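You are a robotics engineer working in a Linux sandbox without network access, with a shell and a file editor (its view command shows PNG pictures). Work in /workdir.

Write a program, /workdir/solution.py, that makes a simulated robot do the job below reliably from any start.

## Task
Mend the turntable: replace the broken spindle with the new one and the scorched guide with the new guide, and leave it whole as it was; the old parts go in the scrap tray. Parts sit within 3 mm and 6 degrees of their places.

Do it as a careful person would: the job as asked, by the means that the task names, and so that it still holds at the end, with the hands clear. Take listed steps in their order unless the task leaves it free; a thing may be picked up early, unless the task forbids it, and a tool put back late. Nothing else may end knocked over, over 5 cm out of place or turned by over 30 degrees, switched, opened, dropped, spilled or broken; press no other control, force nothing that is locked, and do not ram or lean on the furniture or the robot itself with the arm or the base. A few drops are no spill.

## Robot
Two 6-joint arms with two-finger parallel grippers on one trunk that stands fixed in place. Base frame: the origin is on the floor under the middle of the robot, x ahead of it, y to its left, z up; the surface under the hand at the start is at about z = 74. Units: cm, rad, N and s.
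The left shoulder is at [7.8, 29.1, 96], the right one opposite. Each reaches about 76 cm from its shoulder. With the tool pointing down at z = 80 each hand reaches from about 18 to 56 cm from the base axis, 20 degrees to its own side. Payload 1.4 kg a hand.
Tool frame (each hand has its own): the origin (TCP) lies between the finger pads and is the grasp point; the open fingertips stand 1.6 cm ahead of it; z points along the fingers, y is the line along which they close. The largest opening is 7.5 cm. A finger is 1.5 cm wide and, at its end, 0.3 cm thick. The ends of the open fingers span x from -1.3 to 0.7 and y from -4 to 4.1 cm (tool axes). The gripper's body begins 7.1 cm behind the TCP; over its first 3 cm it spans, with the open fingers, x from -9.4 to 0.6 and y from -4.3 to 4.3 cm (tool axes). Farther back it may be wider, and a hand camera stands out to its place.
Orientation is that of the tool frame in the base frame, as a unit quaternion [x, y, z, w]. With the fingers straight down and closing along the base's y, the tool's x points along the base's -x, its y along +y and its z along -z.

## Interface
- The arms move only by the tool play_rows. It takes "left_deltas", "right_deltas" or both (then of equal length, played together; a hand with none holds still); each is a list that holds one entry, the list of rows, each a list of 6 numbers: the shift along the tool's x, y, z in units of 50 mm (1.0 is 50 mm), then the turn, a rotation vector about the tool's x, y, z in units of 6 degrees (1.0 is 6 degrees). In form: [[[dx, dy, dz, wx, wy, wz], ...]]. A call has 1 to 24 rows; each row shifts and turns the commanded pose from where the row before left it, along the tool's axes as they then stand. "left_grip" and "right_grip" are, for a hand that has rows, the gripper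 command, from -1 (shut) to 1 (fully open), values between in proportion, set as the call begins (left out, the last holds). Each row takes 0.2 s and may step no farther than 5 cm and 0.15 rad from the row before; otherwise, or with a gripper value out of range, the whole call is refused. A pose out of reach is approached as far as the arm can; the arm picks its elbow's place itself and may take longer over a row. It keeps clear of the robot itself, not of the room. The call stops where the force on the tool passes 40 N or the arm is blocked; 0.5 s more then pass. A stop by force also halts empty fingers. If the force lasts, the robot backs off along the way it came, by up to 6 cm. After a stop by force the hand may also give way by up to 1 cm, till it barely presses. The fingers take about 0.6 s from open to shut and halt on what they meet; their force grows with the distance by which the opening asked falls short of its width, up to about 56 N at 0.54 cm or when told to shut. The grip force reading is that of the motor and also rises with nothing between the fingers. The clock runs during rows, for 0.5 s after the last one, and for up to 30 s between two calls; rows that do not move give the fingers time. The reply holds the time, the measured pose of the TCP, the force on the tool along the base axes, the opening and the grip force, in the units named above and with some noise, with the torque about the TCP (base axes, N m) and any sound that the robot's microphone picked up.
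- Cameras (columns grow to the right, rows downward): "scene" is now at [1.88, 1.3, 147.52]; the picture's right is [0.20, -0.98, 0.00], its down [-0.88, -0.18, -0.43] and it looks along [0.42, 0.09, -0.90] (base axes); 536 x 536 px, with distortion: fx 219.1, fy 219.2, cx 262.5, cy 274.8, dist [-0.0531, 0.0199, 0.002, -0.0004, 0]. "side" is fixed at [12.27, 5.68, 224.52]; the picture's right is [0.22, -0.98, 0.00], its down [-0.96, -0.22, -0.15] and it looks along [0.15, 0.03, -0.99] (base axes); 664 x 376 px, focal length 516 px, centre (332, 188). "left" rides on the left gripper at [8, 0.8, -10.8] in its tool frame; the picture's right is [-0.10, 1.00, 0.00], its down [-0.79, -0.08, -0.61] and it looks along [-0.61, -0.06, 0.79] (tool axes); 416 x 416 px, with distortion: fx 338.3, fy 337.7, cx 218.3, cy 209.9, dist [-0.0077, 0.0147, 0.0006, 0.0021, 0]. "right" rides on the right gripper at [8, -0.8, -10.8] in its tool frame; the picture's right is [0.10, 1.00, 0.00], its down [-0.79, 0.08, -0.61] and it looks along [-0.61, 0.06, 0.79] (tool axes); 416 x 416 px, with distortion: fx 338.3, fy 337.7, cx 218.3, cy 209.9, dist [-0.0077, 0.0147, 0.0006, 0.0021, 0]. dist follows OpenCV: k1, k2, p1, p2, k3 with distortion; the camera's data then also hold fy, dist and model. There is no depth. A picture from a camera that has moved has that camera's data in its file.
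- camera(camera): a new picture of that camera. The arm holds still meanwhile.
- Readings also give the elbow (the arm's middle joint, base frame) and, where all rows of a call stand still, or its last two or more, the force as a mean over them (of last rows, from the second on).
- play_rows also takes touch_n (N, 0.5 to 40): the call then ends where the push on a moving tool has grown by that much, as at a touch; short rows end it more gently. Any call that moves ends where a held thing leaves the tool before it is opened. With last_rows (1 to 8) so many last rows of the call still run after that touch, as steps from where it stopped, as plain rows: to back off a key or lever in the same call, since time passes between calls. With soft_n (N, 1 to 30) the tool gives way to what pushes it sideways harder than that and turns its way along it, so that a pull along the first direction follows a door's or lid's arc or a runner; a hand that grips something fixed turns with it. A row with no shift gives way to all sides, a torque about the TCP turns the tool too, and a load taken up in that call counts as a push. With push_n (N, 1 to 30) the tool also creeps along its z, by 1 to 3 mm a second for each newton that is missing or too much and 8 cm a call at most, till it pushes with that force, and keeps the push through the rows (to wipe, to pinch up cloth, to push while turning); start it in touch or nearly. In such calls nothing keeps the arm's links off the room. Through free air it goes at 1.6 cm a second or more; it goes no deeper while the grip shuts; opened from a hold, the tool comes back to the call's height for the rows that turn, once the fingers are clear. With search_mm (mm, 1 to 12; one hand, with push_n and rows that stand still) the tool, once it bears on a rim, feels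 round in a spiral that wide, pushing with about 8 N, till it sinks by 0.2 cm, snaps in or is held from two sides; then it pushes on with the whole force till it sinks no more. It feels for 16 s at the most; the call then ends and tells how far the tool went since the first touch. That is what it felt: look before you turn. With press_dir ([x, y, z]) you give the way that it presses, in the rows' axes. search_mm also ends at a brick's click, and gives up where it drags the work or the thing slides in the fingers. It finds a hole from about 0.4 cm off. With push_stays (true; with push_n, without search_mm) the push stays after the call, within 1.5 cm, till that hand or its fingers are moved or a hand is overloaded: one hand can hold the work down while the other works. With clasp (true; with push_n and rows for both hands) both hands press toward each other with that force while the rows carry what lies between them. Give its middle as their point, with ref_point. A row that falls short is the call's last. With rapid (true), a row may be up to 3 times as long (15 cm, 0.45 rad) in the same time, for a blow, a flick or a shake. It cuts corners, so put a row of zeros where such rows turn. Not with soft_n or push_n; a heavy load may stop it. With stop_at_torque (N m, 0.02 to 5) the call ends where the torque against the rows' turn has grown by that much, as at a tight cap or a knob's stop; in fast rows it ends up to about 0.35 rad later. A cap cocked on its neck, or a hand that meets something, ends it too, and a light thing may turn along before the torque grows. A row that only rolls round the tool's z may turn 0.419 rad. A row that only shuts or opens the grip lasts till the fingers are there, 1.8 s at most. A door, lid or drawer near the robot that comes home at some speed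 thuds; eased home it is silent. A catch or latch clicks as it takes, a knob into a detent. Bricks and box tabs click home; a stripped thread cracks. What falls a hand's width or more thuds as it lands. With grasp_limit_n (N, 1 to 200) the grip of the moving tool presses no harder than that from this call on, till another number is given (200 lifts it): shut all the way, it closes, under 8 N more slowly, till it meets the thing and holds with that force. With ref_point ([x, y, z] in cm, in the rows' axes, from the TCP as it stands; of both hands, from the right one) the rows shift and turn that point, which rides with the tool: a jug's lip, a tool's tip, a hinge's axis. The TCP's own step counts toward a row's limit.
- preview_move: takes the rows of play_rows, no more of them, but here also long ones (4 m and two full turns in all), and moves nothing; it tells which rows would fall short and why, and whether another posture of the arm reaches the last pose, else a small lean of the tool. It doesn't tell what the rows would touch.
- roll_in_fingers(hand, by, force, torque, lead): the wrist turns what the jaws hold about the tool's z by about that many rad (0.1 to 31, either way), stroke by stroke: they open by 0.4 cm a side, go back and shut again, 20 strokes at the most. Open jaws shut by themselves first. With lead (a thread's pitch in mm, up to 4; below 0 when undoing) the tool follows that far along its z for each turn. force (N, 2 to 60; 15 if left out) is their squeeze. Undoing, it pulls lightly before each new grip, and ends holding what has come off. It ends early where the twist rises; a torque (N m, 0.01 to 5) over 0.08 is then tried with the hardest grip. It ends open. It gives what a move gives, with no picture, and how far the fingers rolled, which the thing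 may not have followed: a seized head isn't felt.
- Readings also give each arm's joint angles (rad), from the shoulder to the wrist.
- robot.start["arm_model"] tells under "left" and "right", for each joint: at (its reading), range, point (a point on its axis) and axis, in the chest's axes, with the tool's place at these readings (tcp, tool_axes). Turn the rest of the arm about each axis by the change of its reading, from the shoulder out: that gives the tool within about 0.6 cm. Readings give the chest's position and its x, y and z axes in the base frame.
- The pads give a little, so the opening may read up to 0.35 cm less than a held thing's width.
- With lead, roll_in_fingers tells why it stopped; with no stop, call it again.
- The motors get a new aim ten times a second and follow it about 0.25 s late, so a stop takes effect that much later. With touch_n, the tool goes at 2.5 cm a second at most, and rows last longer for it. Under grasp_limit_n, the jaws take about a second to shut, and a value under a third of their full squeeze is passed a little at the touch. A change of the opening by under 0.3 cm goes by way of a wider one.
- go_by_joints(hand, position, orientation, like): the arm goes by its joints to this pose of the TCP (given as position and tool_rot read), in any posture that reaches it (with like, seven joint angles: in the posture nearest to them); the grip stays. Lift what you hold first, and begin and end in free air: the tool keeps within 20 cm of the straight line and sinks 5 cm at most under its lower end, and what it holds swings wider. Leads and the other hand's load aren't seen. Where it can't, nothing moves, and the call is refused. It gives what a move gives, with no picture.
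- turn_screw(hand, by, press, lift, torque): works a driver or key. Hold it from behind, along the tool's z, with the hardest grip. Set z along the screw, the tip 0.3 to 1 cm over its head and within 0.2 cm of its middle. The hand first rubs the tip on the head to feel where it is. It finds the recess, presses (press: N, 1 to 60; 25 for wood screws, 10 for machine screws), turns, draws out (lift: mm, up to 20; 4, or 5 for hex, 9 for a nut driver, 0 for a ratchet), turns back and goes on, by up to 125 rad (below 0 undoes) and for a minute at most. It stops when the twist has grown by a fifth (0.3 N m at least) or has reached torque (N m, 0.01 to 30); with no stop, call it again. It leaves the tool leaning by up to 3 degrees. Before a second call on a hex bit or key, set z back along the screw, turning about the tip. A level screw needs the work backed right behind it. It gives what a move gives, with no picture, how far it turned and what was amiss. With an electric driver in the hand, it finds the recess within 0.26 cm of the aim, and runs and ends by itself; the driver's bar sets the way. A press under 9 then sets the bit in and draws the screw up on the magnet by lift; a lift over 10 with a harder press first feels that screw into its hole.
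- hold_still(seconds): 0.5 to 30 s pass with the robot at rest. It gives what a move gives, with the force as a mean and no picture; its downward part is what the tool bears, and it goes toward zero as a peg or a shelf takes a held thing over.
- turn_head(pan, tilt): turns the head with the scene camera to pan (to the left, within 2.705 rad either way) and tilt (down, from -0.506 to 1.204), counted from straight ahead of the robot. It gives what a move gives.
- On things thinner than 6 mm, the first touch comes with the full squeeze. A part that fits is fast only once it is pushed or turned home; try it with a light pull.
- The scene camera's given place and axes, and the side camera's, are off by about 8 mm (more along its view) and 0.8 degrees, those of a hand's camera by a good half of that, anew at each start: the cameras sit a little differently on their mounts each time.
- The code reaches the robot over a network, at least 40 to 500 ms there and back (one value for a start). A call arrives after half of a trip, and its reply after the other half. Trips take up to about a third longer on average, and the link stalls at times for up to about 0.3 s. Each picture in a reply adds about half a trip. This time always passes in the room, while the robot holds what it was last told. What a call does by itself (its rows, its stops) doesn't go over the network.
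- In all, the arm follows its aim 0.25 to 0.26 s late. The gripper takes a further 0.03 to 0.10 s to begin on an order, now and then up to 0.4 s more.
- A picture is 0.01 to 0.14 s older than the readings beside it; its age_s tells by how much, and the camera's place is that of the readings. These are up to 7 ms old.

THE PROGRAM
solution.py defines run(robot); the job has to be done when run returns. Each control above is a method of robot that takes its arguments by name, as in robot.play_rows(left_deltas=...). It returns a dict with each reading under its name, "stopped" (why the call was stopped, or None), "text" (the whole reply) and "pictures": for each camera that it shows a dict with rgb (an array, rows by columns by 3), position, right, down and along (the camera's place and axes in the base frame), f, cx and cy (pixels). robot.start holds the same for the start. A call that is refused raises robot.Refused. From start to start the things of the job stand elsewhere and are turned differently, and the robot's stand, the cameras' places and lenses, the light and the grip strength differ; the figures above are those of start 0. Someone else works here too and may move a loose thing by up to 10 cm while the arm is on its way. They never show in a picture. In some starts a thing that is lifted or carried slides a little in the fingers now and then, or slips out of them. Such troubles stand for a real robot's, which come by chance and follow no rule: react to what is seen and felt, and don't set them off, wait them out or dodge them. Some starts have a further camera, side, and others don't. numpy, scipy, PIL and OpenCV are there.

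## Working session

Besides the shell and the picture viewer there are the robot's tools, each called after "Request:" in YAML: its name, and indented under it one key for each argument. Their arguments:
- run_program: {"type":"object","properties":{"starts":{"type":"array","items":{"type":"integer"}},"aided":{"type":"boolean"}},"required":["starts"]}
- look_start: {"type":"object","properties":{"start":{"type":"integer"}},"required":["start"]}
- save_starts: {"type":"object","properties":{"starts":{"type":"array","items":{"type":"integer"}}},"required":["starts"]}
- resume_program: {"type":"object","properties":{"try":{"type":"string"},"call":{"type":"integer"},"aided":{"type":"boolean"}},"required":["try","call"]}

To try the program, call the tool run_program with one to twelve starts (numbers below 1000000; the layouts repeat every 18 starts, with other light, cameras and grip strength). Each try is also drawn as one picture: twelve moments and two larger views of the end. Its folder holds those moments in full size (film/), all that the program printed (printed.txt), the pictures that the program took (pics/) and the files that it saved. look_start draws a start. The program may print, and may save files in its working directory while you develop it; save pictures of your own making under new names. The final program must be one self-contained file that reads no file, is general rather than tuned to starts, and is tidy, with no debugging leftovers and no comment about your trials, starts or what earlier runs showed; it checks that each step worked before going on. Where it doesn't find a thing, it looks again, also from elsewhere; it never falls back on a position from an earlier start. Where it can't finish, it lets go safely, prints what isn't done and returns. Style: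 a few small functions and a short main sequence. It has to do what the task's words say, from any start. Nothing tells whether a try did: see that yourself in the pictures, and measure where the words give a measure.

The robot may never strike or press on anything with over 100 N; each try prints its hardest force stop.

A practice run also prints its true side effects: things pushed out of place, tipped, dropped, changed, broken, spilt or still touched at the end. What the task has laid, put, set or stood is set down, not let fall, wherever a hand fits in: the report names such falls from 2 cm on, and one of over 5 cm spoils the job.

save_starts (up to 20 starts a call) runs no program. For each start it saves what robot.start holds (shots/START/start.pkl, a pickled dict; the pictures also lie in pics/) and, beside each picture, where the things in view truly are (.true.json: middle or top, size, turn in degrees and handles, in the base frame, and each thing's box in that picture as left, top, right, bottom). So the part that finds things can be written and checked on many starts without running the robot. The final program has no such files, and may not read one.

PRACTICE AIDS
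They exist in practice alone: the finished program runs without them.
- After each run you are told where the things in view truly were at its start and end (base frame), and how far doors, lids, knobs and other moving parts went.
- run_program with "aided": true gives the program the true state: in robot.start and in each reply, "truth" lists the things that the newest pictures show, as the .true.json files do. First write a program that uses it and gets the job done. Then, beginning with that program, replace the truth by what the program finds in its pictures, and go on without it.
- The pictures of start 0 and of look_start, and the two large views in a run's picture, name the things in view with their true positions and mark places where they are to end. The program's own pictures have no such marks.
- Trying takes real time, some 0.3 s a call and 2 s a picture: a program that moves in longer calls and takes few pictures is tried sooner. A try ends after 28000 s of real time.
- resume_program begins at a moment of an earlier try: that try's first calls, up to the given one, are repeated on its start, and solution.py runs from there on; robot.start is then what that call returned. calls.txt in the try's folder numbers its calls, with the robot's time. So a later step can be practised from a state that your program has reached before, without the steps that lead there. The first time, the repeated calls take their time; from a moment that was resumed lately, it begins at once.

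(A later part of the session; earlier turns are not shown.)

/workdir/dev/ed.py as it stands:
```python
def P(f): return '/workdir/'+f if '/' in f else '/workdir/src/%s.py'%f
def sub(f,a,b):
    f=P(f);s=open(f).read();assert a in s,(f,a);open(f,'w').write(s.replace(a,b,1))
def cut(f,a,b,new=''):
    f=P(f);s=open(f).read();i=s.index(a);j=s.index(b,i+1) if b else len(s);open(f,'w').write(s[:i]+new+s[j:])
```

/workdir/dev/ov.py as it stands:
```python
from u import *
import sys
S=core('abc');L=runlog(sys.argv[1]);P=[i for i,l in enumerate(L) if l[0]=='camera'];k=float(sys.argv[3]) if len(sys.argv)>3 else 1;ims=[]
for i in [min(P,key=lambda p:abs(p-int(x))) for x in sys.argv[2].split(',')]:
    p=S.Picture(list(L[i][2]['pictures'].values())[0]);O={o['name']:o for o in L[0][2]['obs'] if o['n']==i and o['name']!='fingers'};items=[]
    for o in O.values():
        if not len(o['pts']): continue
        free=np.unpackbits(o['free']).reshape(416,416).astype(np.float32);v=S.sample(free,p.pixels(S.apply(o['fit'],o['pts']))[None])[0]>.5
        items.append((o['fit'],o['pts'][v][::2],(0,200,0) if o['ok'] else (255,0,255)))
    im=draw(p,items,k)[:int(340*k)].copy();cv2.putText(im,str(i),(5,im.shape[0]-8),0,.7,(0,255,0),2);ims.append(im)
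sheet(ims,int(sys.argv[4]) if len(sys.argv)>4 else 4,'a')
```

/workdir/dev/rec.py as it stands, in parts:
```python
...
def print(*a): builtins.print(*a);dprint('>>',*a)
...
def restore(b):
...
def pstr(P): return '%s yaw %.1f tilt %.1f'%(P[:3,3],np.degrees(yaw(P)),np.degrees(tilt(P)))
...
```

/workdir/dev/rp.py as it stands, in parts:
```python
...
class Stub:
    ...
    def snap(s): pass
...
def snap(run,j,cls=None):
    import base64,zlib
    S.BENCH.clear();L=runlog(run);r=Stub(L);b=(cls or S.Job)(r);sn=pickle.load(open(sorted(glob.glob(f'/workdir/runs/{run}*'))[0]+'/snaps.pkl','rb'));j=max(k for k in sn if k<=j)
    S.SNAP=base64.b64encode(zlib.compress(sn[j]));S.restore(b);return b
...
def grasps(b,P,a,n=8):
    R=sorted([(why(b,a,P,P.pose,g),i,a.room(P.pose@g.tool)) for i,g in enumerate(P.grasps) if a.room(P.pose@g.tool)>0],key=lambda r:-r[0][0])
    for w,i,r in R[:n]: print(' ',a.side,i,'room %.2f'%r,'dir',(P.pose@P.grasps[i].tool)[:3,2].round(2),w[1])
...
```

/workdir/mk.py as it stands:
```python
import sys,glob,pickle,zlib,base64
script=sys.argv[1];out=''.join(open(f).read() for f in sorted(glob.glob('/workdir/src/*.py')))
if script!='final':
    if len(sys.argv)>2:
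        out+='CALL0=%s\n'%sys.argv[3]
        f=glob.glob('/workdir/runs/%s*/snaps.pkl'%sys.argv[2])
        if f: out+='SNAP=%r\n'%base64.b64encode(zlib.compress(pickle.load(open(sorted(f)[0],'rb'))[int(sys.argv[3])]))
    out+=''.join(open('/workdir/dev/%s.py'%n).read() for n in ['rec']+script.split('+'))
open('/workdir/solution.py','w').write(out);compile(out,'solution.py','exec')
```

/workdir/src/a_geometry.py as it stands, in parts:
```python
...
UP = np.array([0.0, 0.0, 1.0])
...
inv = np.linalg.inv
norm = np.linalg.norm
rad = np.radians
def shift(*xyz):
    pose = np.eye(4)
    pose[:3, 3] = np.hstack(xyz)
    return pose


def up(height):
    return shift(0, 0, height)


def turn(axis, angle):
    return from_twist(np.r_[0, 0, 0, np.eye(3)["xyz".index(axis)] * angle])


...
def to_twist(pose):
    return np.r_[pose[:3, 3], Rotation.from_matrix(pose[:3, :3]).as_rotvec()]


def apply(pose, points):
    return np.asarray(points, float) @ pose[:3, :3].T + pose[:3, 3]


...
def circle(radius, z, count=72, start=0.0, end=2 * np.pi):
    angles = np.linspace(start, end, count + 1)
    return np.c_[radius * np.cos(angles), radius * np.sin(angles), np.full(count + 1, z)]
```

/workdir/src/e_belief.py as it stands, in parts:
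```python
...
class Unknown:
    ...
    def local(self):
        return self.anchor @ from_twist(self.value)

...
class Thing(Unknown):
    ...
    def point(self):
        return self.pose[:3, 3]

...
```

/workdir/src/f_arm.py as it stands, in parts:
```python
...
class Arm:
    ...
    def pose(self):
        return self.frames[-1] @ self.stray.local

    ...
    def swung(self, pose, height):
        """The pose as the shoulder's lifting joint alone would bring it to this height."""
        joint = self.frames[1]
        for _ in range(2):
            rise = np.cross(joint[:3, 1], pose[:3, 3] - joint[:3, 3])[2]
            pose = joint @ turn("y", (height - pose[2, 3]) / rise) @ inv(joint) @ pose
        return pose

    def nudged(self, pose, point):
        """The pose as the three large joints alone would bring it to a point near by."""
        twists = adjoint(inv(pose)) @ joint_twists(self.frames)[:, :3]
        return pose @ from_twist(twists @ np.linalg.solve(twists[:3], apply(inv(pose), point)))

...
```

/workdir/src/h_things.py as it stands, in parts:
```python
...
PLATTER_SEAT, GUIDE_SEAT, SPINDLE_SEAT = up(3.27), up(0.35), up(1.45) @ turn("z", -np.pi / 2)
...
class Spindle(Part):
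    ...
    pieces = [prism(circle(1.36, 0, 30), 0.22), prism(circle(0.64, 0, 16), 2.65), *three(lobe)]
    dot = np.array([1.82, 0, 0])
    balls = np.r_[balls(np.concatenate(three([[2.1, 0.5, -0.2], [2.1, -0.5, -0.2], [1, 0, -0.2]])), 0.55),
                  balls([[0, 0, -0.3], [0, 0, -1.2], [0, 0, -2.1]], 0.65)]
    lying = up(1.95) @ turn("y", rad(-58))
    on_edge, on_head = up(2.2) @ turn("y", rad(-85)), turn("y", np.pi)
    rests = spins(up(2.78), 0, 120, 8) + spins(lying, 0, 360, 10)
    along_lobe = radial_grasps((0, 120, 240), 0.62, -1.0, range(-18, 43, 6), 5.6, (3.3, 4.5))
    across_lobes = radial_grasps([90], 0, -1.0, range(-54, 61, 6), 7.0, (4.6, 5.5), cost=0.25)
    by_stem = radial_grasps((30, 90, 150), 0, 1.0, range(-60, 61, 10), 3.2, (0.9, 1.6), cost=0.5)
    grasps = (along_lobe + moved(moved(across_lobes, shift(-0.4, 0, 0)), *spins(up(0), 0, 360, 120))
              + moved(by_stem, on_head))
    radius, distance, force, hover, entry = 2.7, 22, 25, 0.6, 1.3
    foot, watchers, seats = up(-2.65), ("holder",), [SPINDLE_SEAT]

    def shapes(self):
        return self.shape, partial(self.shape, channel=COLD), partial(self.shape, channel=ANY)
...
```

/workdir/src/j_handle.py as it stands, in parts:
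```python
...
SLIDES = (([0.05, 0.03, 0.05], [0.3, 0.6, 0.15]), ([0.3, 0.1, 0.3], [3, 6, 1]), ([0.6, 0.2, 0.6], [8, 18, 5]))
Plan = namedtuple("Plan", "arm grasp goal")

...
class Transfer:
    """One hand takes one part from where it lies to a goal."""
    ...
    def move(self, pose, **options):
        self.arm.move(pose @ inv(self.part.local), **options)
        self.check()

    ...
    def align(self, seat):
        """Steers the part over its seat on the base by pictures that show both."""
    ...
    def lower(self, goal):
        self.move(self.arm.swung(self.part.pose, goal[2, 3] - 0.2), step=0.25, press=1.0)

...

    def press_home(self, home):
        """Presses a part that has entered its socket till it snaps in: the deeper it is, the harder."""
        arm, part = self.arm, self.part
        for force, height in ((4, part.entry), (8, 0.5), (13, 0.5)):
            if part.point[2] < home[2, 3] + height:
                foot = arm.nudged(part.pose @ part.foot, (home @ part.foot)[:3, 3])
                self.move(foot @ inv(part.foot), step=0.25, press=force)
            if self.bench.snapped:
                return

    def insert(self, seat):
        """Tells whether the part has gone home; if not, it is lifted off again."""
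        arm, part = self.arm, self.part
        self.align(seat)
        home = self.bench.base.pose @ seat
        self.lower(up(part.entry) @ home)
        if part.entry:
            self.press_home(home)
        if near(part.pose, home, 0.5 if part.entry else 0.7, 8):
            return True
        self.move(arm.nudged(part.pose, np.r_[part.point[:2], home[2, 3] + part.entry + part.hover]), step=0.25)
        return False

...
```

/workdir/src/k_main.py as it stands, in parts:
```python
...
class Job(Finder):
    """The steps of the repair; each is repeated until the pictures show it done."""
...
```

```bash
cd /workdir && grep -n "def circle" -A6 src/*.py | cut -c1-160; cat > dev/z1.py <<'EOF'
def main(r):
    b=Job(r);restore(b);part=b.new_spindle;arm=part.holder
    g=min(part.grasps,key=lambda g:norm(to_twist(part.local@g.tool)*[1,1,1,5,5,5]))
    T=Transfer(b,part,Plan(arm,g,b.base.pose@SPINDLE_SEAT))
    for k,(dx,dy) in enumerate([(0,0),(.1,0),(0,.1),(-.1,0),(0,-.1),(0,0),(.08,.08),(-.08,.08),(-.08,-.08),(.08,-.08),(0,0),(.12,0),(0,.12),(-.12,0),(0,-.12)]):
        seat=shift(dx,dy,0)@SPINDLE_SEAT
        T.align(seat);home=b.base.pose@seat;T.lower(up(part.entry)@home)
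        def over(o): return arm.nudged(part.pose@part.foot,(home@part.foot)[:3,3]+o)@inv(part.foot)@inv(part.local)
        H=lambda:part.point[2]-home[2,3]
        hs=[H()];arm.move(over([0,0,0.3]),step=0.25);hs.append(H())
        for radius in (0.2,0.35,0.5):
            if H()>0.55:
                arm.move(*[over(p) for p in circle(radius,0.3,8)],over([0,0,0.3]),step=0.1);hs.append(H())
        print('TRIAL',dx,dy,np.array(hs),arm.opening,b.snapped)
        T.move(arm.nudged(part.pose,np.r_[part.point[:2],home[2,3]+part.entry+part.hover]),step=0.25)
        if H()<1.4: T.move(up(1.5)@part.pose,step=.25)
EOF
python mk.py z1 052_start149 123
```

```text
src/a_geometry.py:80:def circle(radius, z, count=72, start=0.0, end=2 * np.pi):
src/a_geometry.py-81-    angles = np.linspace(start, end, count + 1)
src/a_geometry.py-82-    return np.c_[radius * np.cos(angles), radius * np.sin(angles), np.full(count + 1, z)]
src/a_geometry.py-83-
src/a_geometry.py-84-Traceback (most recent call last):
  File "/workdir/mk.py", line 7, in <module>
    if f: out+='SNAP=%r\n'%base64.b64encode(zlib.compress(pickle.load(open(sorted(f)[0],'rb'))[int(sys.argv[3])]))
                                                          ~~~~~~~~~~~~~~~~~~~~~~~~~~~~~~~~~~~~^^^^^^^^^^^^^^^^^^
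KeyError: 123
```

Request:
resume_program:
  try: "052_start149"
  call: 123
  aided: true

```text
start 149: the program ran to its end; ended at 302 s after 32 calls; force stops 0; side effects: tt spindle is still touched; picture: runs/053_start149/film.png
truly, at the start (base frame, cm): new guide middle [36.1, 29.0, 74.7], turned -84.0 degrees; glass platter middle [33.0, -2.0, 81.1], turned -90.0 degrees; new spindle middle [21.3, -32.5, 75.4], turned 146.0 degrees; scorched guide middle [33.0, -2.0, 79.2], turned -40.0 degrees; scrap top [39.5, -34.0, 74.4], turned -90.0 degrees; drilled block middle [21.5, -27.0, 74.8], turned -90.0 degrees; scrap tray middle [39.5, -34.0, 75.5], turned -90.0 degrees; first new guide wheel middle [36.9, 21.1, 74.7], turned to 0.0 degrees (shut 0.0, open 360.0); leaflet middle [66.4, 1.4, 87.3], turned -84.0 degrees
truly, at the end (base frame, cm): new guide middle [36.1, 29.0, 74.7], turned -84.0 degrees; glass platter middle [36.9, 50.5, 75.2], turned -29.0 degrees; new spindle middle [23.6, -17.0, 99.3], turned -69.0 degrees; broken spindle middle [40.5, -34.1, 75.8], turned -92.0 degrees; scorched guide middle [33.0, -2.0, 79.2], turned -40.0 degrees; scrap top [39.5, -34.0, 74.4], turned -90.0 degrees; third new guide wheel middle [28.8, 32.3, 74.7], turned to -0.0 degrees (shut 0.0, open 360.0); third scorched guide wheel middle [25.5, -4.8, 79.2], turned to -3.3 degrees (shut 0.0, open 360.0); drilled block middle [21.5, -27.0, 74.8], turned -90.0 degrees; first scorched guide wheel middle [39.1, -7.1, 79.2], turned to -3.4 degrees (shut 0.0, open 360.0); first new guide wheel middle [36.9, 21.1, 74.7], turned to 0.0 degrees (shut 0.0, open 360.0); second scorched guide wheel middle [34.4, 5.9, 79.2], turned to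 -1.8 degrees (shut 0.0, open 360.0); scrap tray middle [39.5, -34.0, 75.5], turned -90.0 degrees
truly, parts that move: first new guide wheel turns from 0 (shut) to 360 (open) degrees: 0 at the start, 0 to 0 on the way, 0 at the end; second new guide wheel turns from 0 (shut) to 360 (open) degrees: -0 at the start, -0 to -0 on the way, -0 at the end; second scorched guide wheel turns from 0 (shut) to 360 (open) degrees: -1.8 at the start, -1.8 to -1.8 on the way, -1.8 at the end; third scorched guide wheel turns from 0 (shut) to 360 (open) degrees: -3.3 at the start, -3.3 to -3.3 on the way, -3.3 at the end; first scorched guide wheel turns from 0 (shut) to 360 (open) degrees: -3.4 at the start, -3.4 to -3.4 on the way, -3.4 at the end; third new guide wheel turns from 0 (shut) to 360 (open) degrees: -0 at the start, -0 to -0 on the way, -0 at the end
EXC GiveUp('the right camera does not show the base')
```

```bash
cd /workdir && python mk.py z1 052_start149 125 && echo built
```

```text
built
```

Request:
resume_program:
  try: "052_start149"
  call: 125
  aided: true

```text
start 149: the program ran to its end; ended at 845 s after 299 calls; force stops 0; side effects: tt spindle is still touched; picture: runs/054_start149/film.png
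truly, at the start (base frame, cm): new guide middle [36.1, 29.0, 74.7], turned -84.0 degrees; glass platter middle [33.0, -2.0, 81.1], turned -90.0 degrees; new spindle middle [21.3, -32.5, 75.4], turned 146.0 degrees; scorched guide middle [33.0, -2.0, 79.2], turned -40.0 degrees; scrap top [39.5, -34.0, 74.4], turned -90.0 degrees; drilled block middle [21.5, -27.0, 74.8], turned -90.0 degrees; scrap tray middle [39.5, -34.0, 75.5], turned -90.0 degrees; first new guide wheel middle [36.9, 21.1, 74.7], turned to 0.0 degrees (shut 0.0, open 360.0); leaflet middle [66.4, 1.4, 87.3], turned -84.0 degrees
truly, at the end (base frame, cm): new guide middle [36.1, 29.0, 74.7], turned -84.0 degrees; glass platter middle [36.9, 50.5, 75.2], turned -29.0 degrees; new spindle middle [33.2, -2.2, 81.1], turned -90.0 degrees; broken spindle middle [40.5, -34.1, 75.8], turned -92.0 degrees; scorched guide middle [33.0, -2.0, 79.2], turned -40.0 degrees; scrap top [39.5, -34.0, 74.4], turned -90.0 degrees; second scorched guide wheel middle [34.4, 5.9, 79.2], turned to -1.8 degrees (shut 0.0, open 360.0); third scorched guide wheel middle [25.5, -4.8, 79.2], turned to -3.3 degrees (shut 0.0, open 360.0); first scorched guide wheel middle [39.1, -7.1, 79.2], turned to -3.4 degrees (shut 0.0, open 360.0); third new guide wheel middle [28.8, 32.3, 74.7], turned to -0.0 degrees (shut 0.0, open 360.0); second new guide wheel middle [42.6, 33.8, 74.7], turned to -0.0 degrees (shut 0.0, open 360.0); drilled block middle [21.5, -27.0, 74.8], turned -90.0 degrees; leaflet middle [66.4, 1.4, 87.3], turned -84.0 degrees; scrap tray middle [39.5, -34.0, 75.5], turned -90.0 degrees
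truly, parts that move: first new guide wheel turns from 0 (shut) to 360 (open) degrees: 0 at the start, 0 to 0 on the way, 0 at the end; second scorched guide wheel turns from 0 (shut) to 360 (open) degrees: -1.8 at the start, -1.8 to -1.8 on the way, -1.8 at the end; third scorched guide wheel turns from 0 (shut) to 360 (open) degrees: -3.3 at the start, -3.3 to -3.3 on the way, -3.3 at the end; first scorched guide wheel turns from 0 (shut) to 360 (open) degrees: -3.4 at the start, -3.4 to -3.4 on the way, -3.4 at the end; third new guide wheel turns from 0 (shut) to 360 (open) degrees: -0 at the start, -0 to -0 on the way, -0 at the end; second new guide wheel turns from 0 (shut) to 360 (open) degrees: -0 at the start, -0 to -0 on the way, -0 at the end
TRIAL 0 0 [0.94 0.6  0.25] 4.4 False
TRIAL 0.1 0 [0.89 0.89 0.82 0.75 0.12] 4.2 False
TRIAL 0 0.1 [0.91 0.9  0.92 0.1 ] 4.12 True
TRIAL -0.1 0 [1.05 0.91 0.89 0.89 0.84] 4.12 False
TRIAL 0 -0.1 [0.99 0.56 0.31] 4.12 False
TRIAL 0 0 [0.88 0.89 0.92 0.12] 4.12 True
TRIAL 0.08 0.08 [1.28 0.34] 4.12 False
TRIAL -0.08 0.08 [1.04 0.91 0.87 0.83 0.85] 4.12 False
TRIAL -0.08 -0.08 [0.87 0.89 0.83 0.2 ] 4.12 False
TRIAL 0.08 -0.08 [0.92 0.37] 4.12 False
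TRIAL 0 0 [0.89 0.88 0.9  0.02] 4.08 True
TRIAL 0.12 0 [0.98 0.49] 4.08 False
TRIAL 0 0.12 [1.17 0.69 0.28] 4.08 False
TRIAL -0.12 0 [0.94 0.92 0.91 0.09] 4.08 True
TRIAL 0 -0.12 [1.24 0.89 0.87 0.88 0.86] 4.08 False
```

```bash
cd /workdir && cat > dev/z1.py <<'EOF'
def main(r):
    b=Job(r);restore(b);part=b.new_spindle;arm=part.holder;part.entry=1.1;part.hover=0.8
    g=min(part.grasps,key=lambda g:norm(to_twist(part.local@g.tool)*[1,1,1,5,5,5]))
    T=Transfer(b,part,Plan(arm,g,b.base.pose@SPINDLE_SEAT))
    for k,(dx,dy) in enumerate([(0,0),(.1,0),(0,.1),(-.1,0),(0,-.1),(0,0),(.08,.08),(-.08,.08),(-.08,-.08),(.08,-.08),(0,0),(.12,0),(0,.12),(-.12,0),(0,-.12)]):
        seat=shift(dx,dy,0)@SPINDLE_SEAT
        T.align(seat);home=b.base.pose@seat
        def over(o): return arm.nudged(part.pose@part.foot,(home@part.foot)[:3,3]+o)@inv(part.foot)@inv(part.local)
        H=lambda:part.point[2]-home[2,3]
        T.move(arm.swung(part.pose,home[2,3]+part.entry),step=.25)
        hs=[H()];arm.move(over([0,0,0.3]),step=0.25);hs.append(H())
        for o in circle(0.12,0,7,0,6*np.pi)[1:]:
            if H()>0.55:
                arm.move(over(o+[0,0,1.0]),over(o+[0,0,0.3]),step=0.15);hs.append(H())
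        print('TRIAL',dx,dy,np.array(hs),arm.opening,b.snapped)
        T.move(arm.nudged(part.pose,np.r_[part.point[:2],home[2,3]+part.entry+part.hover]),step=0.25)
        if H()<1.4: T.move(up(1.5)@part.pose,step=.25)
EOF
python mk.py z1 052_start149 125
```

```text
(no output)
```

Request:
resume_program:
  try: "052_start149"
  call: 125
  aided: true

```text
start 149: the program ran to its end; ended at 806 s after 313 calls; force stops 0; side effects: tt spindle is still touched; picture: runs/055_start149/film.png
truly, at the start (base frame, cm): new guide middle [36.1, 29.0, 74.7], turned -84.0 degrees; glass platter middle [33.0, -2.0, 81.1], turned -90.0 degrees; new spindle middle [21.3, -32.5, 75.4], turned 146.0 degrees; scorched guide middle [33.0, -2.0, 79.2], turned -40.0 degrees; scrap top [39.5, -34.0, 74.4], turned -90.0 degrees; drilled block middle [21.5, -27.0, 74.8], turned -90.0 degrees; scrap tray middle [39.5, -34.0, 75.5], turned -90.0 degrees; first new guide wheel middle [36.9, 21.1, 74.7], turned to 0.0 degrees (shut 0.0, open 360.0); leaflet middle [66.4, 1.4, 87.3], turned -84.0 degrees
truly, at the end (base frame, cm): new guide middle [36.1, 29.0, 74.7], turned -84.0 degrees; glass platter middle [36.9, 50.5, 75.2], turned -29.0 degrees; new spindle middle [33.1, -2.2, 80.8], turned -90.0 degrees; broken spindle middle [40.5, -34.1, 75.8], turned -92.0 degrees; scorched guide middle [33.0, -2.0, 79.2], turned -40.0 degrees; scrap top [39.5, -34.0, 74.4], turned -90.0 degrees; second scorched guide wheel middle [34.4, 5.9, 79.2], turned to -1.8 degrees (shut 0.0, open 360.0); third scorched guide wheel middle [25.5, -4.8, 79.2], turned to -3.3 degrees (shut 0.0, open 360.0); first scorched guide wheel middle [39.1, -7.1, 79.2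], turned to -3.4 degrees (shut 0.0, open 360.0); third new guide wheel middle [28.8, 32.3, 74.7], turned to -0.0 degrees (shut 0.0, open 360.0); second new guide wheel middle [42.6, 33.8, 74.7], turned to -0.0 degrees (shut 0.0, open 360.0); drilled block middle [21.5, -27.0, 74.8], turned -90.0 degrees; leaflet middle [66.4, 1.4, 87.3], turned -84.0 degrees; scrap tray middle [39.5, -34.0, 75.5], turned -90.0 degrees
truly, parts that move: first new guide wheel turns from 0 (shut) to 360 (open) degrees: 0 at the start, 0 to 0 on the way, 0 at the end; second scorched guide wheel turns from 0 (shut) to 360 (open) degrees: -1.8 at the start, -1.8 to -1.8 on the way, -1.8 at the end; third scorched guide wheel turns from 0 (shut) to 360 (open) degrees: -3.3 at the start, -3.3 to -3.3 on the way, -3.3 at the end; first scorched guide wheel turns from 0 (shut) to 360 (open) degrees: -3.4 at the start, -3.4 to -3.4 on the way, -3.4 at the end; third new guide wheel turns from 0 (shut) to 360 (open) degrees: -0 at the start, -0 to -0 on the way, -0 at the end; second new guide wheel turns from 0 (shut) to 360 (open) degrees: -0 at the start, -0 to -0 on the way, -0 at the end
TRIAL 0 0 [1.25 0.79 0.71 0.19] 4.4 False
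TRIAL 0.1 0 [0.96 0.51] 4.32 False
TRIAL 0 0.1 [1.53 1.45 1.39 1.28 0.05] 4.16 True
TRIAL -0.1 0 [1.37 1.35 0.87 0.78 0.81 0.83 0.77 0.79 0.7 ] 4.16 False
TRIAL 0 -0.1 [1.16 0.87 0.91 0.82 0.87 0.84 0.8  0.79 0.75] 4.16 False
TRIAL 0 0 [1.05 0.94 0.92 0.88 0.82 0.86 0.77 0.81 0.8 ] 4.16 False
TRIAL 0.08 0.08 [1.46 1.43 1.29 0.07] 4.16 True
TRIAL -0.08 0.08 [1.36 0.94 0.9  0.88 0.84 0.84 0.78 0.83 0.84] 4.16 False
TRIAL -0.08 -0.08 [ 1.15  0.9   0.9   0.89  0.83  0.85  0.82 -0.02] 4.16 True
TRIAL 0.08 -0.08 [1.14 0.55 0.36] 4.12 False
TRIAL 0 0 [1.21 0.28] 4.12 False
TRIAL 0.12 0 [1.36 0.31] 4.12 False
TRIAL 0 0.12 [1.44 0.29] 4.12 False
TRIAL -0.12 0 [1.11 0.9  0.87 0.82 0.79 0.87 0.81 0.75 0.76] 4.12 False
TRIAL 0 -0.12 [1.13 0.27] 4.12 False
```

```bash
cd /workdir && cat > dev/z1.py <<'EOF'
def main(r):
    b=Job(r);restore(b);part=b.new_spindle;arm=part.holder;part.entry=1.25;part.hover=0.65
    g=min(part.grasps,key=lambda g:norm(to_twist(part.local@g.tool)*[1,1,1,5,5,5]))
    T=Transfer(b,part,Plan(arm,g,b.base.pose@SPINDLE_SEAT))
    for k,(dx,dy) in enumerate([(0,0),(.1,0),(0,.1),(-.1,0),(0,-.1),(0,0),(.08,.08),(-.08,.08),(-.08,-.08),(.08,-.08),(0,0),(.12,0),(0,.12),(-.12,0),(0,-.12)]):
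        seat=shift(dx,dy,0)@SPINDLE_SEAT
        T.align(seat);home=b.base.pose@seat
        def over(o): return arm.nudged(part.pose@part.foot,(home@part.foot)[:3,3]+o)@inv(part.foot)@inv(part.local)
        H=lambda:part.point[2]-home[2,3]
        T.lower(up(part.entry)@home)
        hs=[H()];arm.move(over([0,0,0.3]),step=0.25);hs.append(H())
        for i in range(12):
            if H()>0.55:
                arm.move(over(apply(turn('z',rad(155*i)),[.3+.035*i,0,.3])),step=0.15);hs.append(H())
        print('TRIAL',dx,dy,np.array(hs),arm.opening,b.snapped)
        T.move(arm.nudged(part.pose,np.r_[part.point[:2],home[2,3]+part.entry+part.hover]),step=0.25)
        if H()<1.4: T.move(up(1.5)@part.pose,step=.25)
EOF
python mk.py z1 052_start149 125
```

```text
(no output)
```

Request:
resume_program:
  try: "052_start149"
  call: 125
  aided: true

```text
start 149: the program ran to its end; ended at 723 s after 296 calls; force stops 0; side effects: tt spindle is still touched; picture: runs/056_start149/film.png
truly, at the start (base frame, cm): new guide middle [36.1, 29.0, 74.7], turned -84.0 degrees; glass platter middle [33.0, -2.0, 81.1], turned -90.0 degrees; new spindle middle [21.3, -32.5, 75.4], turned 146.0 degrees; scorched guide middle [33.0, -2.0, 79.2], turned -40.0 degrees; scrap top [39.5, -34.0, 74.4], turned -90.0 degrees; drilled block middle [21.5, -27.0, 74.8], turned -90.0 degrees; scrap tray middle [39.5, -34.0, 75.5], turned -90.0 degrees; first new guide wheel middle [36.9, 21.1, 74.7], turned to 0.0 degrees (shut 0.0, open 360.0); leaflet middle [66.4, 1.4, 87.3], turned -84.0 degrees
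truly, at the end (base frame, cm): new guide middle [36.1, 29.0, 74.7], turned -84.0 degrees; glass platter middle [36.9, 50.5, 75.2], turned -29.0 degrees; new spindle middle [33.1, -2.1, 80.7], turned -90.0 degrees; broken spindle middle [40.5, -34.1, 75.8], turned -92.0 degrees; scorched guide middle [33.0, -2.0, 79.2], turned -40.0 degrees; scrap top [39.5, -34.0, 74.4], turned -90.0 degrees; second scorched guide wheel middle [34.4, 5.9, 79.2], turned to -1.8 degrees (shut 0.0, open 360.0); third scorched guide wheel middle [25.5, -4.8, 79.2], turned to -3.3 degrees (shut 0.0, open 360.0); first scorched guide wheel middle [39.1, -7.1, 79.2], turned to -3.4 degrees (shut 0.0, open 360.0); third new guide wheel middle [28.8, 32.3, 74.7], turned to -0.0 degrees (shut 0.0, open 360.0); second new guide wheel middle [42.6, 33.8, 74.7], turned to -0.0 degrees (shut 0.0, open 360.0); drilled block middle [21.5, -27.0, 74.8], turned -90.0 degrees; leaflet middle [66.4, 1.4, 87.3], turned -84.0 degrees; scrap tray middle [39.5, -34.0, 75.5], turned -90.0 degrees
truly, parts that move: first new guide wheel turns from 0 (shut) to 360 (open) degrees: 0 at the start, 0 to 0 on the way, 0 at the end; second scorched guide wheel turns from 0 (shut) to 360 (open) degrees: -1.8 at the start, -1.8 to -1.8 on the way, -1.8 at the end; third scorched guide wheel turns from 0 (shut) to 360 (open) degrees: -3.3 at the start, -3.3 to -3.3 on the way, -3.3 at the end; first scorched guide wheel turns from 0 (shut) to 360 (open) degrees: -3.4 at the start, -3.4 to -3.4 on the way, -3.4 at the end; third new guide wheel turns from 0 (shut) to 360 (open) degrees: -0 at the start, -0 to -0 on the way, -0 at the end; second new guide wheel turns from 0 (shut) to 360 (open) degrees: -0 at the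 start, -0 to -0 on the way, -0 at the end
TRIAL 0 0 [0.74 0.79 0.73 0.73 0.69 0.64 0.64 0.08] 4.32 False
TRIAL 0.1 0 [0.85 0.37] 4.16 False
TRIAL 0 0.1 [ 1.33  1.39  0.87  0.89  0.76  0.79  0.78  0.76 -0.04] 4.12 True
TRIAL -0.1 0 [1.05 0.92 0.9  0.89 0.91 0.07] 4.12 True
TRIAL 0 -0.1 [1.29 0.63 0.32] 4.12 False
TRIAL 0 0 [0.87 0.42] 4.12 False
TRIAL 0.08 0.08 [0.94 0.28] 4.12 False
TRIAL -0.08 0.08 [1.19 0.91 0.9  0.92 0.85 0.84 0.85 0.06] 4.12 True
TRIAL -0.08 -0.08 [1.29 0.91 0.91 0.41] 4.12 False
TRIAL 0.08 -0.08 [1.1  0.44] 4.12 False
TRIAL 0 0 [1.03 0.42] 4.12 False
TRIAL 0.12 0 [0.96 0.53] 4.12 False
TRIAL 0 0.12 [0.84 0.32] 4.12 False
TRIAL -0.12 0 [0.96 0.93 0.3 ] 4.12 False
TRIAL 0 -0.12 [0.99 0.64 0.21] 4.12 False
```

```bash
cd /workdir/dev && cat > e.py <<'EOF'
from ed import *
cut('j_handle','    def press_home','    def insert','''    def press_home(self, home):
        """Rubs a part to and fro in its hole till it sinks onto the shaft, then presses it till it snaps on."""
        arm, part = self.arm, self.part

        def sinks(offset, force=None):
            foot = arm.nudged(part.pose @ part.foot, (home @ part.foot)[:3, 3] + offset)
            self.move(foot @ inv(part.foot), step=0.2, press=force)
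            return part.point[2] < home[2, 3] + 0.5

        if any(map(sinks, RUBS)):
            for force in (4, 8, 13):
                if not sinks(0, force) or self.bench.snapped:
                    return

''')
sub('j_handle','Plan = named','''RUBS = [0.27 * UP] + [apply(turn("z", rad(155 * k)), [0.3 + 0.035 * k, 0, 0.27]) for k in range(12)]
Plan = named''')
EOF
python e.py; sed -n 248,274p ../runs/052_start149/dbg.txt | cut -c1-170; python ov.py 052_start149 270,273,282,289,298,307,310,313 1 4
```

```text
#302 t592 r to [33.   3.6 90.2] err [-0.05 -0.09  0.1 ] [ 0.   0.1 -0.3] trim 3 Fz -0.4 w 5.64   
   pic 304 r new spindle NO 0.23/22 chi 8 [33.2   5.97 81.03] yaw -103.9 tilt 56.8 rel [0.48 8.32 2.01] TRUE [27.6, -11.3, 80.8] 19.0 57
#305 t598 r to [36.2 -7.8 95.7] err [-0.09 -0.03  0.16] [ 0.2 -0.1  0.1] trim 3 Fz -0.6 w 5.64   
   pic 307 r base OK* 1.00/133 chi 0 [32.75 -2.35 79.03] yaw 0.2 tilt 0.0  
   pic 307 r new spindle NO 0.18/19 chi 6 [32.41 -2.33 83.65] yaw -89.7 tilt 0.2 rel [-0.34  0.02  4.63] TRUE [27.6, -11.3, 80.8] 19.0 57
   pic 307 r new spindle OK* 0.73/91 chi 3 [ 25.79 -12.04  81.22] yaw 18.1 tilt 56.3  TRUE [27.6, -11.3, 80.8] 19.0 57
#308 t621 r to [ 24.6 -12.1  90.6] err [ 0.04 -0.18  0.03] [-0.3 -0.1  0. ] trim 4 Fz 0.2 w 5.64   
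   pic 310 r new spindle OK 0.99/101 chi 3 [ 25.99 -12.15  81.41] yaw 18.7 tilt 56.6  TRUE [27.6, -11.3, 80.8] 19.0 57
#311 t626 r to [ 25.1 -14.3  90.4] err [0.11 0.24 0.05] [ 0.2 -0.1 -0.2] trim 4 Fz -0.7 w 5.64   
   pic 313 r new spindle OK 0.87/92 chi 4 [ 26.06 -12.19  81.41] yaw 18.8 tilt 57.0  TRUE [27.6, -11.3, 80.8] 19.0 57
#315 t636 r to [ 21.8 -27.8  93. ] err [-0.4  -0.04  0.07] [ 0.1  0.1 -0. ] trim 6 Fz -1.0 w 5.64   
#318 t652 r to [ 21.8 -27.8  93. ] err [ 0.05 -0.02 -0.17] [ 0.   0.3 -0. ] trim 5 Fz 0.0 w 5.64   
#321 t657 r to [ 21.8 -40.6  91.2] err [ 0.1   0.06 -0.1 ] [-0.2 -0.3  0.1] trim 2 Fz -0.8 w 5.64   
#324 t662 r to [ 24.4 -39.   99.5] err [-0.04 -0.24 -0.03] [-0.1  0.1 -0.6] trim 2 Fz -0.1 w 5.64   
#327 t667 r to [ 27.9 -25.3  99.5] err [-0.02  0.02 -0.04] [-0.1  0.2  0.2] trim 2 Fz -0.1 w 5.64   
#330 t672 r to [ 23.2 -44.9  99.5] err [ 0.06 -0.07  0.1 ] [-0.4  0.1  0. ] trim 3 Fz 2.2 w 5.64   
#333 t689 r to [ 21.8 -27.8  93. ] err [ 0.19 -0.16 -0.12] [ 0.1 -0.3 -0.4] trim 2 Fz 0.3 w 5.64   
#336 t706 r to [ 21.8 -27.8  93. ] err [-0.01 -0.05 -0.06] [ 0.   0.1 -0.3] trim 2 Fz -0.2 w 5.64   
#339 t710 r to [ 21.8 -40.6  91.2] err [ 0.04 -0.04 -0.07] [-0.  -0.1  0.2] trim 3 Fz -0.6 w 5.64   
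#342 t716 r to [ 24.4 -39.   99.5] err [-0.05  0.01 -0.05] [-0.1  0.  -0.2] trim 2 Fz -0.9 w 5.64   
#345 t720 r to [ 27.9 -25.3  99.5] err [-0.14 -0.04 -0.03] [-0.1  0.2  0. ] trim 2 Fz -0.7 w 5.64   
#348 t725 r to [ 23.2 -44.9  99.5] err [ 0.08 -0.04  0.02] [-0.1  0.2  0. ] trim 3 Fz 0.8 w 5.64   
Traceback (most recent call last):
  File "solution.py", line 1903, in run
    try: main(r)
         ~~~~^^^
  File "solution.py", line 1937, in main
```

View /workdir/v/a.png

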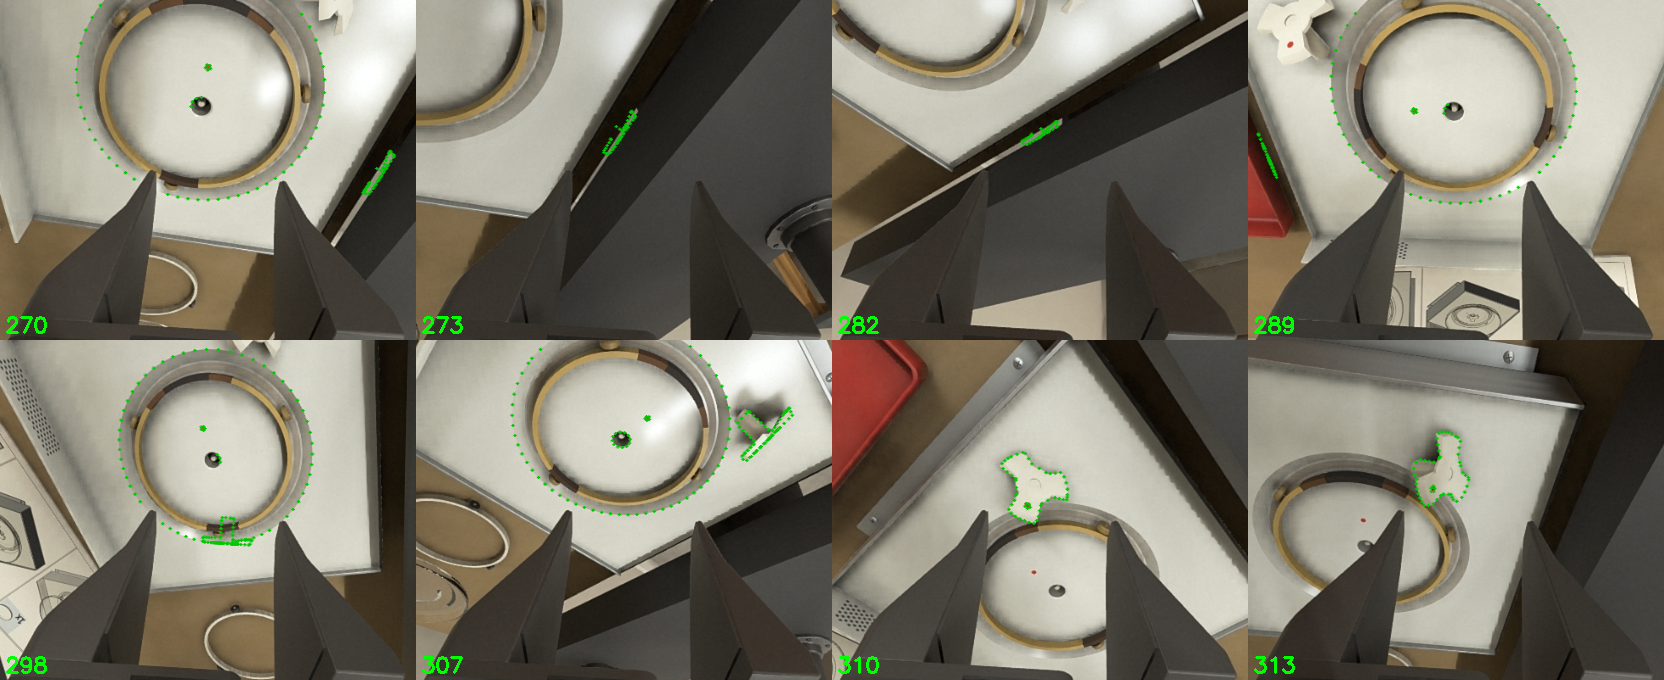

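```bash
cd /workdir/dev && sed -n 40,70p rp.py; cat > t.py <<'EOF'
from rp import *
S.dprint=lambda *a:None
b=snap('052_start149',348);P=b.new_spindle;print(S.pstr(P.pose))
for a in (b.right,b.left):
    print(a.side);grasps(b,P,a)
EOF
python t.py 2>&1 | cut -c1-150 | head -70
```

```text
        if t.known and t is not P: o[t.name]=(S.distances(t.solids,S.apply(inv(t.pose),p))-r).min() if t.solids else S.clearance(h,S.placed(t.pose,t.balls))
    return min(o.values()),{k:round(float(v),2) for k,v in o.items() if v<.3}
def grasps(b,P,a,n=8):
    R=sorted([(why(b,a,P,P.pose,g),i,a.room(P.pose@g.tool)) for i,g in enumerate(P.grasps) if a.room(P.pose@g.tool)>0],key=lambda r:-r[0][0])
    for w,i,r in R[:n]: print(' ',a.side,i,'room %.2f'%r,'dir',(P.pose@P.grasps[i].tool)[:3,2].round(2),w[1])
def frozen(run,ids):
    out=[]
    for i in ids:
        b,a,p=at(run,i)
        class C: pass
        c=C();c.pose=p.camera.pose;p.camera=c;out.append(p)
    return out
[ 26.06 -12.19  81.41] yaw 18.8 tilt 57.0
right
  right 106 room 0.52 dir [ 0.04  0.75 -0.66] {'robot': -1.67, 'base': -1.29}
  right 86 room 0.89 dir [ 0.05  0.01 -1.  ] {'robot': -2.14}
  right 107 room 0.41 dir [ 0.14  0.72 -0.68] {'robot': -2.86, 'base': -1.25}
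  right 87 room 0.80 dir [ 0.15  0.04 -0.99] {'robot': -3.34}
  right 142 room 0.01 dir [ 0.23  0.69 -0.69] {'robot': -3.42, 'base': -1.12}
  right 154 room 0.26 dir [ 0.79  0.17 -0.59] {'robot': -3.46, 'base': -0.99}
  right 131 room 0.32 dir [ 0.94 -0.06 -0.33] {'table': -0.57, 'robot': -3.61, 'base': -3.14}
  right 155 room 0.15 dir [ 0.8   0.27 -0.54] {'robot': -3.73, 'base': -1.02}
left
  left 85 room 0.46 dir [-0.05 -0.02 -1.  ] {'robot': -1.23}
  left 86 room 0.51 dir [ 0.05  0.01 -1.  ] {'robot': -2.14}
  left 84 room 0.50 dir [ 0.05  0.01 -1.  ] {'robot': -2.26}
  left 83 room 0.54 dir [ 0.15  0.04 -0.99] {'robot': -3.19}
  left 52 room 0.07 dir [ 0.99  0.07 -0.11] {'table': -3.21, 'robot': -3.3, 'base': -1.69}
  left 87 room 0.53 dir [ 0.15  0.04 -0.99] {'robot': -3.34}
  left 18 room 0.54 dir [ 0.86 -0.14 -0.5 ] {'robot': -3.87, 'base': -0.49}
  left 17 room 0.52 dir [ 0.86 -0.04 -0.52] {'robot': -3.96, 'base': -0.4}
```

```bash
cd /workdir && cat src/d_kinematics.py; grep -n "def hand_balls" -B12 -A16 src/c_shapes.py
```

```text
# ---------------------------------------------------------------- arm kinematics

SHOULDERS = {"left": np.array([6.0, 30.0, 96.0]), "right": np.array([6.0, -30.0, 96.0])}
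JOINT_AXES = "zyyyxz"
LINKS = np.array([[2, 0, 0], [0, 0, 26.4], [-6, 0, 24.5], [0, 0, 7.4], [0, 0, 0], [4.4, 0, 16.63]])
LINK_WEIGHTS = np.array([0.0, 14.0, 10.0, 6.0, 3.0, 7.0])
JOINT_RANGES = np.array([[-2.5, -1.53, 0.6, -1.535, -1.53, -2.055], [2.5, 2.05, 3.05, 1.535, 1.53, 2.055]])


def joint_frames(angles):
    """The frames of the six joints and of the tool, seen from the shoulder."""
    frames = [np.eye(4)]
    for axis, angle, link in zip(JOINT_AXES, angles, LINKS):
        frames[-1] = frames[-1] @ turn(axis, angle)
        frames.append(frames[-1] @ shift(link))
    return np.array(frames)


def joint_angles(tool):
    """Joint angles for a tool pose seen from the shoulder; past its reach the arm comes out stretched."""
    wrist = apply(tool, -LINKS[5])
    swing = heading(wrist)
    x, y, z = (turn("z", -swing) @ tool)[:3, :3].T
    pitch = np.arctan2(z[0], z[2]) % (2 * np.pi)
    up = np.array([-np.cos(pitch), 0, np.sin(pitch)])
    out = norm(wrist[:2]) - LINKS[0, 0] - LINKS[3, 2] * np.sin(pitch)
    high = wrist[2] - LINKS[3, 2] * np.cos(pitch)
    upper, lower, span = norm(LINKS[1]), norm(LINKS[2]), np.hypot(out, high)
    cosines = np.array([upper ** 2 + span ** 2 - lower ** 2, span ** 2 - upper ** 2 - lower ** 2])
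    lift, bend = np.arccos(np.clip(cosines / (2 * upper * np.array([span, lower])), -1, 1))
    shoulder, elbow = np.arctan2(out, high) - lift, bend - np.arctan2(LINKS[2, 0], LINKS[2, 2])
    return np.array([swing, shoulder, elbow, pitch - shoulder - elbow, -np.arcsin(np.clip(z[1], -1, 1)),
                     np.arctan2(y @ up, -x @ up)])


def joint_room(angles):
    return min((angles - JOINT_RANGES[0]).min(), (JOINT_RANGES[1] - angles).min())


def within_range(angles):
    """Where the elbow cannot stretch so far, shoulder and wrist make up for it."""
    lack = max(JOINT_RANGES[0, 2] - angles[2], 0)
    return np.clip(angles + lack * np.array([0, -0.49, 1, -0.51, 0, 0]), *JOINT_RANGES)


def joint_twists(frames):
    """The twist that each joint gives, as columns, in the frame in which the frames are given."""
    axes = frames[np.arange(6), :3, ["xyz".index(axis) for axis in JOINT_AXES]]
    return np.c_[np.cross(frames[:6, :3, 3], axes), axes].T


def weight_torques(frames, point, weight):
    """Joint torques (N m) from a weight (N) at a point."""
    return joint_twists(frames).T @ np.r_[-UP, np.cross(point, -UP)] * weight / 100


def own_torques(frames):
    middles = (frames[:-1, :3, 3] + frames[1:, :3, 3]) / 2
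    return sum(weight_torques(frames, middles[i], LINK_WEIGHTS[i]) * (np.arange(6) <= i) for i in range(6))


76-
77-def clearance(some_balls, other_balls):
78-    return (cdist(some_balls[:, :3], other_balls[:, :3]) - some_balls[:, 3:] - other_balls[:, 3]).min()
79-
80-
81-def in_sight(eye, points, some_balls):
82-    """How many of the points no ball hides from the eye."""
83-    rays, centres = points - eye, some_balls[:, :3] - eye
84-    shares = np.clip(rays @ centres.T / (rays ** 2).sum(1, keepdims=True), 0, 1)
85-    return (norm(centres - shares[..., None] * rays[:, None], axis=2) > some_balls[:, 3]).all(1).sum()
86-
87-
88:def hand_balls(opening):
89-    finger = FINGER_BALLS + [0, opening / 2, 0, 0]
90-    return np.r_[finger, finger * [1, -1, 1, 1], BODY_BALLS]
91-
92-
93-FINGER_EDGES = np.array([[[0.6, 0.15, 1.25, 0.15], [0.5, 0.4, -1.3, 0.4], [0, 1.5, -7, 1.5]],
94-                         [[-0.35, 0.15, 1.25, 0.15], [-2.7, 0.3, -1.4, 0.3], [-8, 0.5, -7, 0.8]]])
95-FINGER_BALLS = np.linspace(FINGER_EDGES[:, :-1], FINGER_EDGES[:, 1:], 6).reshape(-1, 4)
96-BODY_BALLS = np.r_[balls([[x, y, -9.5] for x in (-7.5, -4.4, -1.3) for y in (-4.5, -1.5, 1.5, 4.5)], 2.6),
97-                   balls([[-4.4, 0, z] for z in (-14, -17, -20)], 4.2), [[3, 0, -12.5, 1.5], [8.8, 0, -11.8, 2.8]]]
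98-LINK_RADIUS = 5.0
99-ROBOT_SOLIDS = (box((-20, 15.5), (-45, 45), (79, 92.5)), box((-20, 13), (-40, 40), (90, 160)))
100-
101-
```

```bash
cd /workdir/dev && cat > e.py <<'EOF'
from ed import *
sub('h_things','range(-54, 61, 6), 7.0','range(-84, 85, 6), 7.0')
EOF
python e.py; python t.py 2>&1 | cut -c1-150 | awk 'NR<7 || (NR>10 && NR<16)'; cd ..; python mk.py z0 052_start149 304 && echo built
```

```text
[ 26.06 -12.19  81.41] yaw 18.8 tilt 57.0
right
  right 98 room 0.66 dir [-0.15 -0.06 -0.99] {}
  right 97 room 0.55 dir [-0.24 -0.09 -0.97] {}
  right 96 room 0.43 dir [-0.34 -0.12 -0.93] {}
  right 95 room 0.32 dir [-0.43 -0.15 -0.89] {}
left
  left 92 room 0.38 dir [-0.24 -0.09 -0.97] {}
  left 98 room 0.44 dir [-0.15 -0.06 -0.99] {}
  left 93 room 0.33 dir [-0.34 -0.12 -0.93] {}
  left 97 room 0.40 dir [-0.24 -0.09 -0.97] {}
built
```

Request:
resume_program:
  try: "052_start149"
  call: 304
  aided: true

```text
start 149: the program ran to its end; ended at 1305 s after 324 calls; force stops 0; side effects: none; picture: runs/057_start149/film.png
truly, at the start (base frame, cm): new guide middle [36.1, 29.0, 74.7], turned -84.0 degrees; glass platter middle [33.0, -2.0, 81.1], turned -90.0 degrees; new spindle middle [21.3, -32.5, 75.4], turned 146.0 degrees; scorched guide middle [33.0, -2.0, 79.2], turned -40.0 degrees; scrap top [39.5, -34.0, 74.4], turned -90.0 degrees; drilled block middle [21.5, -27.0, 74.8], turned -90.0 degrees; scrap tray middle [39.5, -34.0, 75.5], turned -90.0 degrees; first new guide wheel middle [36.9, 21.1, 74.7], turned to 0.0 degrees (shut 0.0, open 360.0); leaflet middle [66.4, 1.4, 87.3], turned -84.0 degrees
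truly, at the end (base frame, cm): new guide middle [32.9, -2.1, 79.2], turned -40.0 degrees; glass platter middle [33.0, -1.9, 81.1], turned -90.0 degrees; new spindle middle [33.0, -2.2, 79.0], turned -90.0 degrees; broken spindle middle [40.5, -34.1, 75.8], turned -92.0 degrees; scorched guide middle [40.2, -33.8, 75.1], turned -45.0 degrees; scrap top [39.5, -34.0, 74.4], turned -90.0 degrees; third scorched guide wheel middle [32.5, -35.9, 75.1], turned to -2.6 degrees (shut 0.0, open 360.0); scrap tray middle [39.5, -34.0, 75.5], turned -90.0 degrees; first scorched guide wheel middle [45.9, -39.4, 75.1], turned to -1.5 degrees (shut 0.0, open 360.0); drilled block middle [21.5, -27.0, 74.8], turned -90.0 degrees; second scorched guide wheel middle [42.2, -26.0, 75.1], turned to 4.3 degrees (shut 0.0, open 360.0)
truly, parts that move: first new guide wheel turns from 0 (shut) to 360 (open) degrees: 0 at the start, -2 to 0.6 on the way, -2 at the end; second scorched guide wheel turns from 0 (shut) to 360 (open) degrees: -1.8 at the start, -2.1 to 4.3 on the way, 4.3 at the end; third scorched guide wheel turns from 0 (shut) to 360 (open) degrees: -3.3 at the start, -3.3 to -2.4 on the way, -2.6 at the end; first scorched guide wheel turns from 0 (shut) to 360 (open) degrees: -3.4 at the start, -4.6 to -1.5 on the way, -1.5 at the end; third new guide wheel turns from 0 (shut) to 360 (open) degrees: -0 at the start, -0 to 1 on the way, 0.6 at the end; second new guide wheel turns from 0 (shut) to 360 (open) degrees: -0 at the start, -1 to -0 on the way, -0.8 at the end
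```

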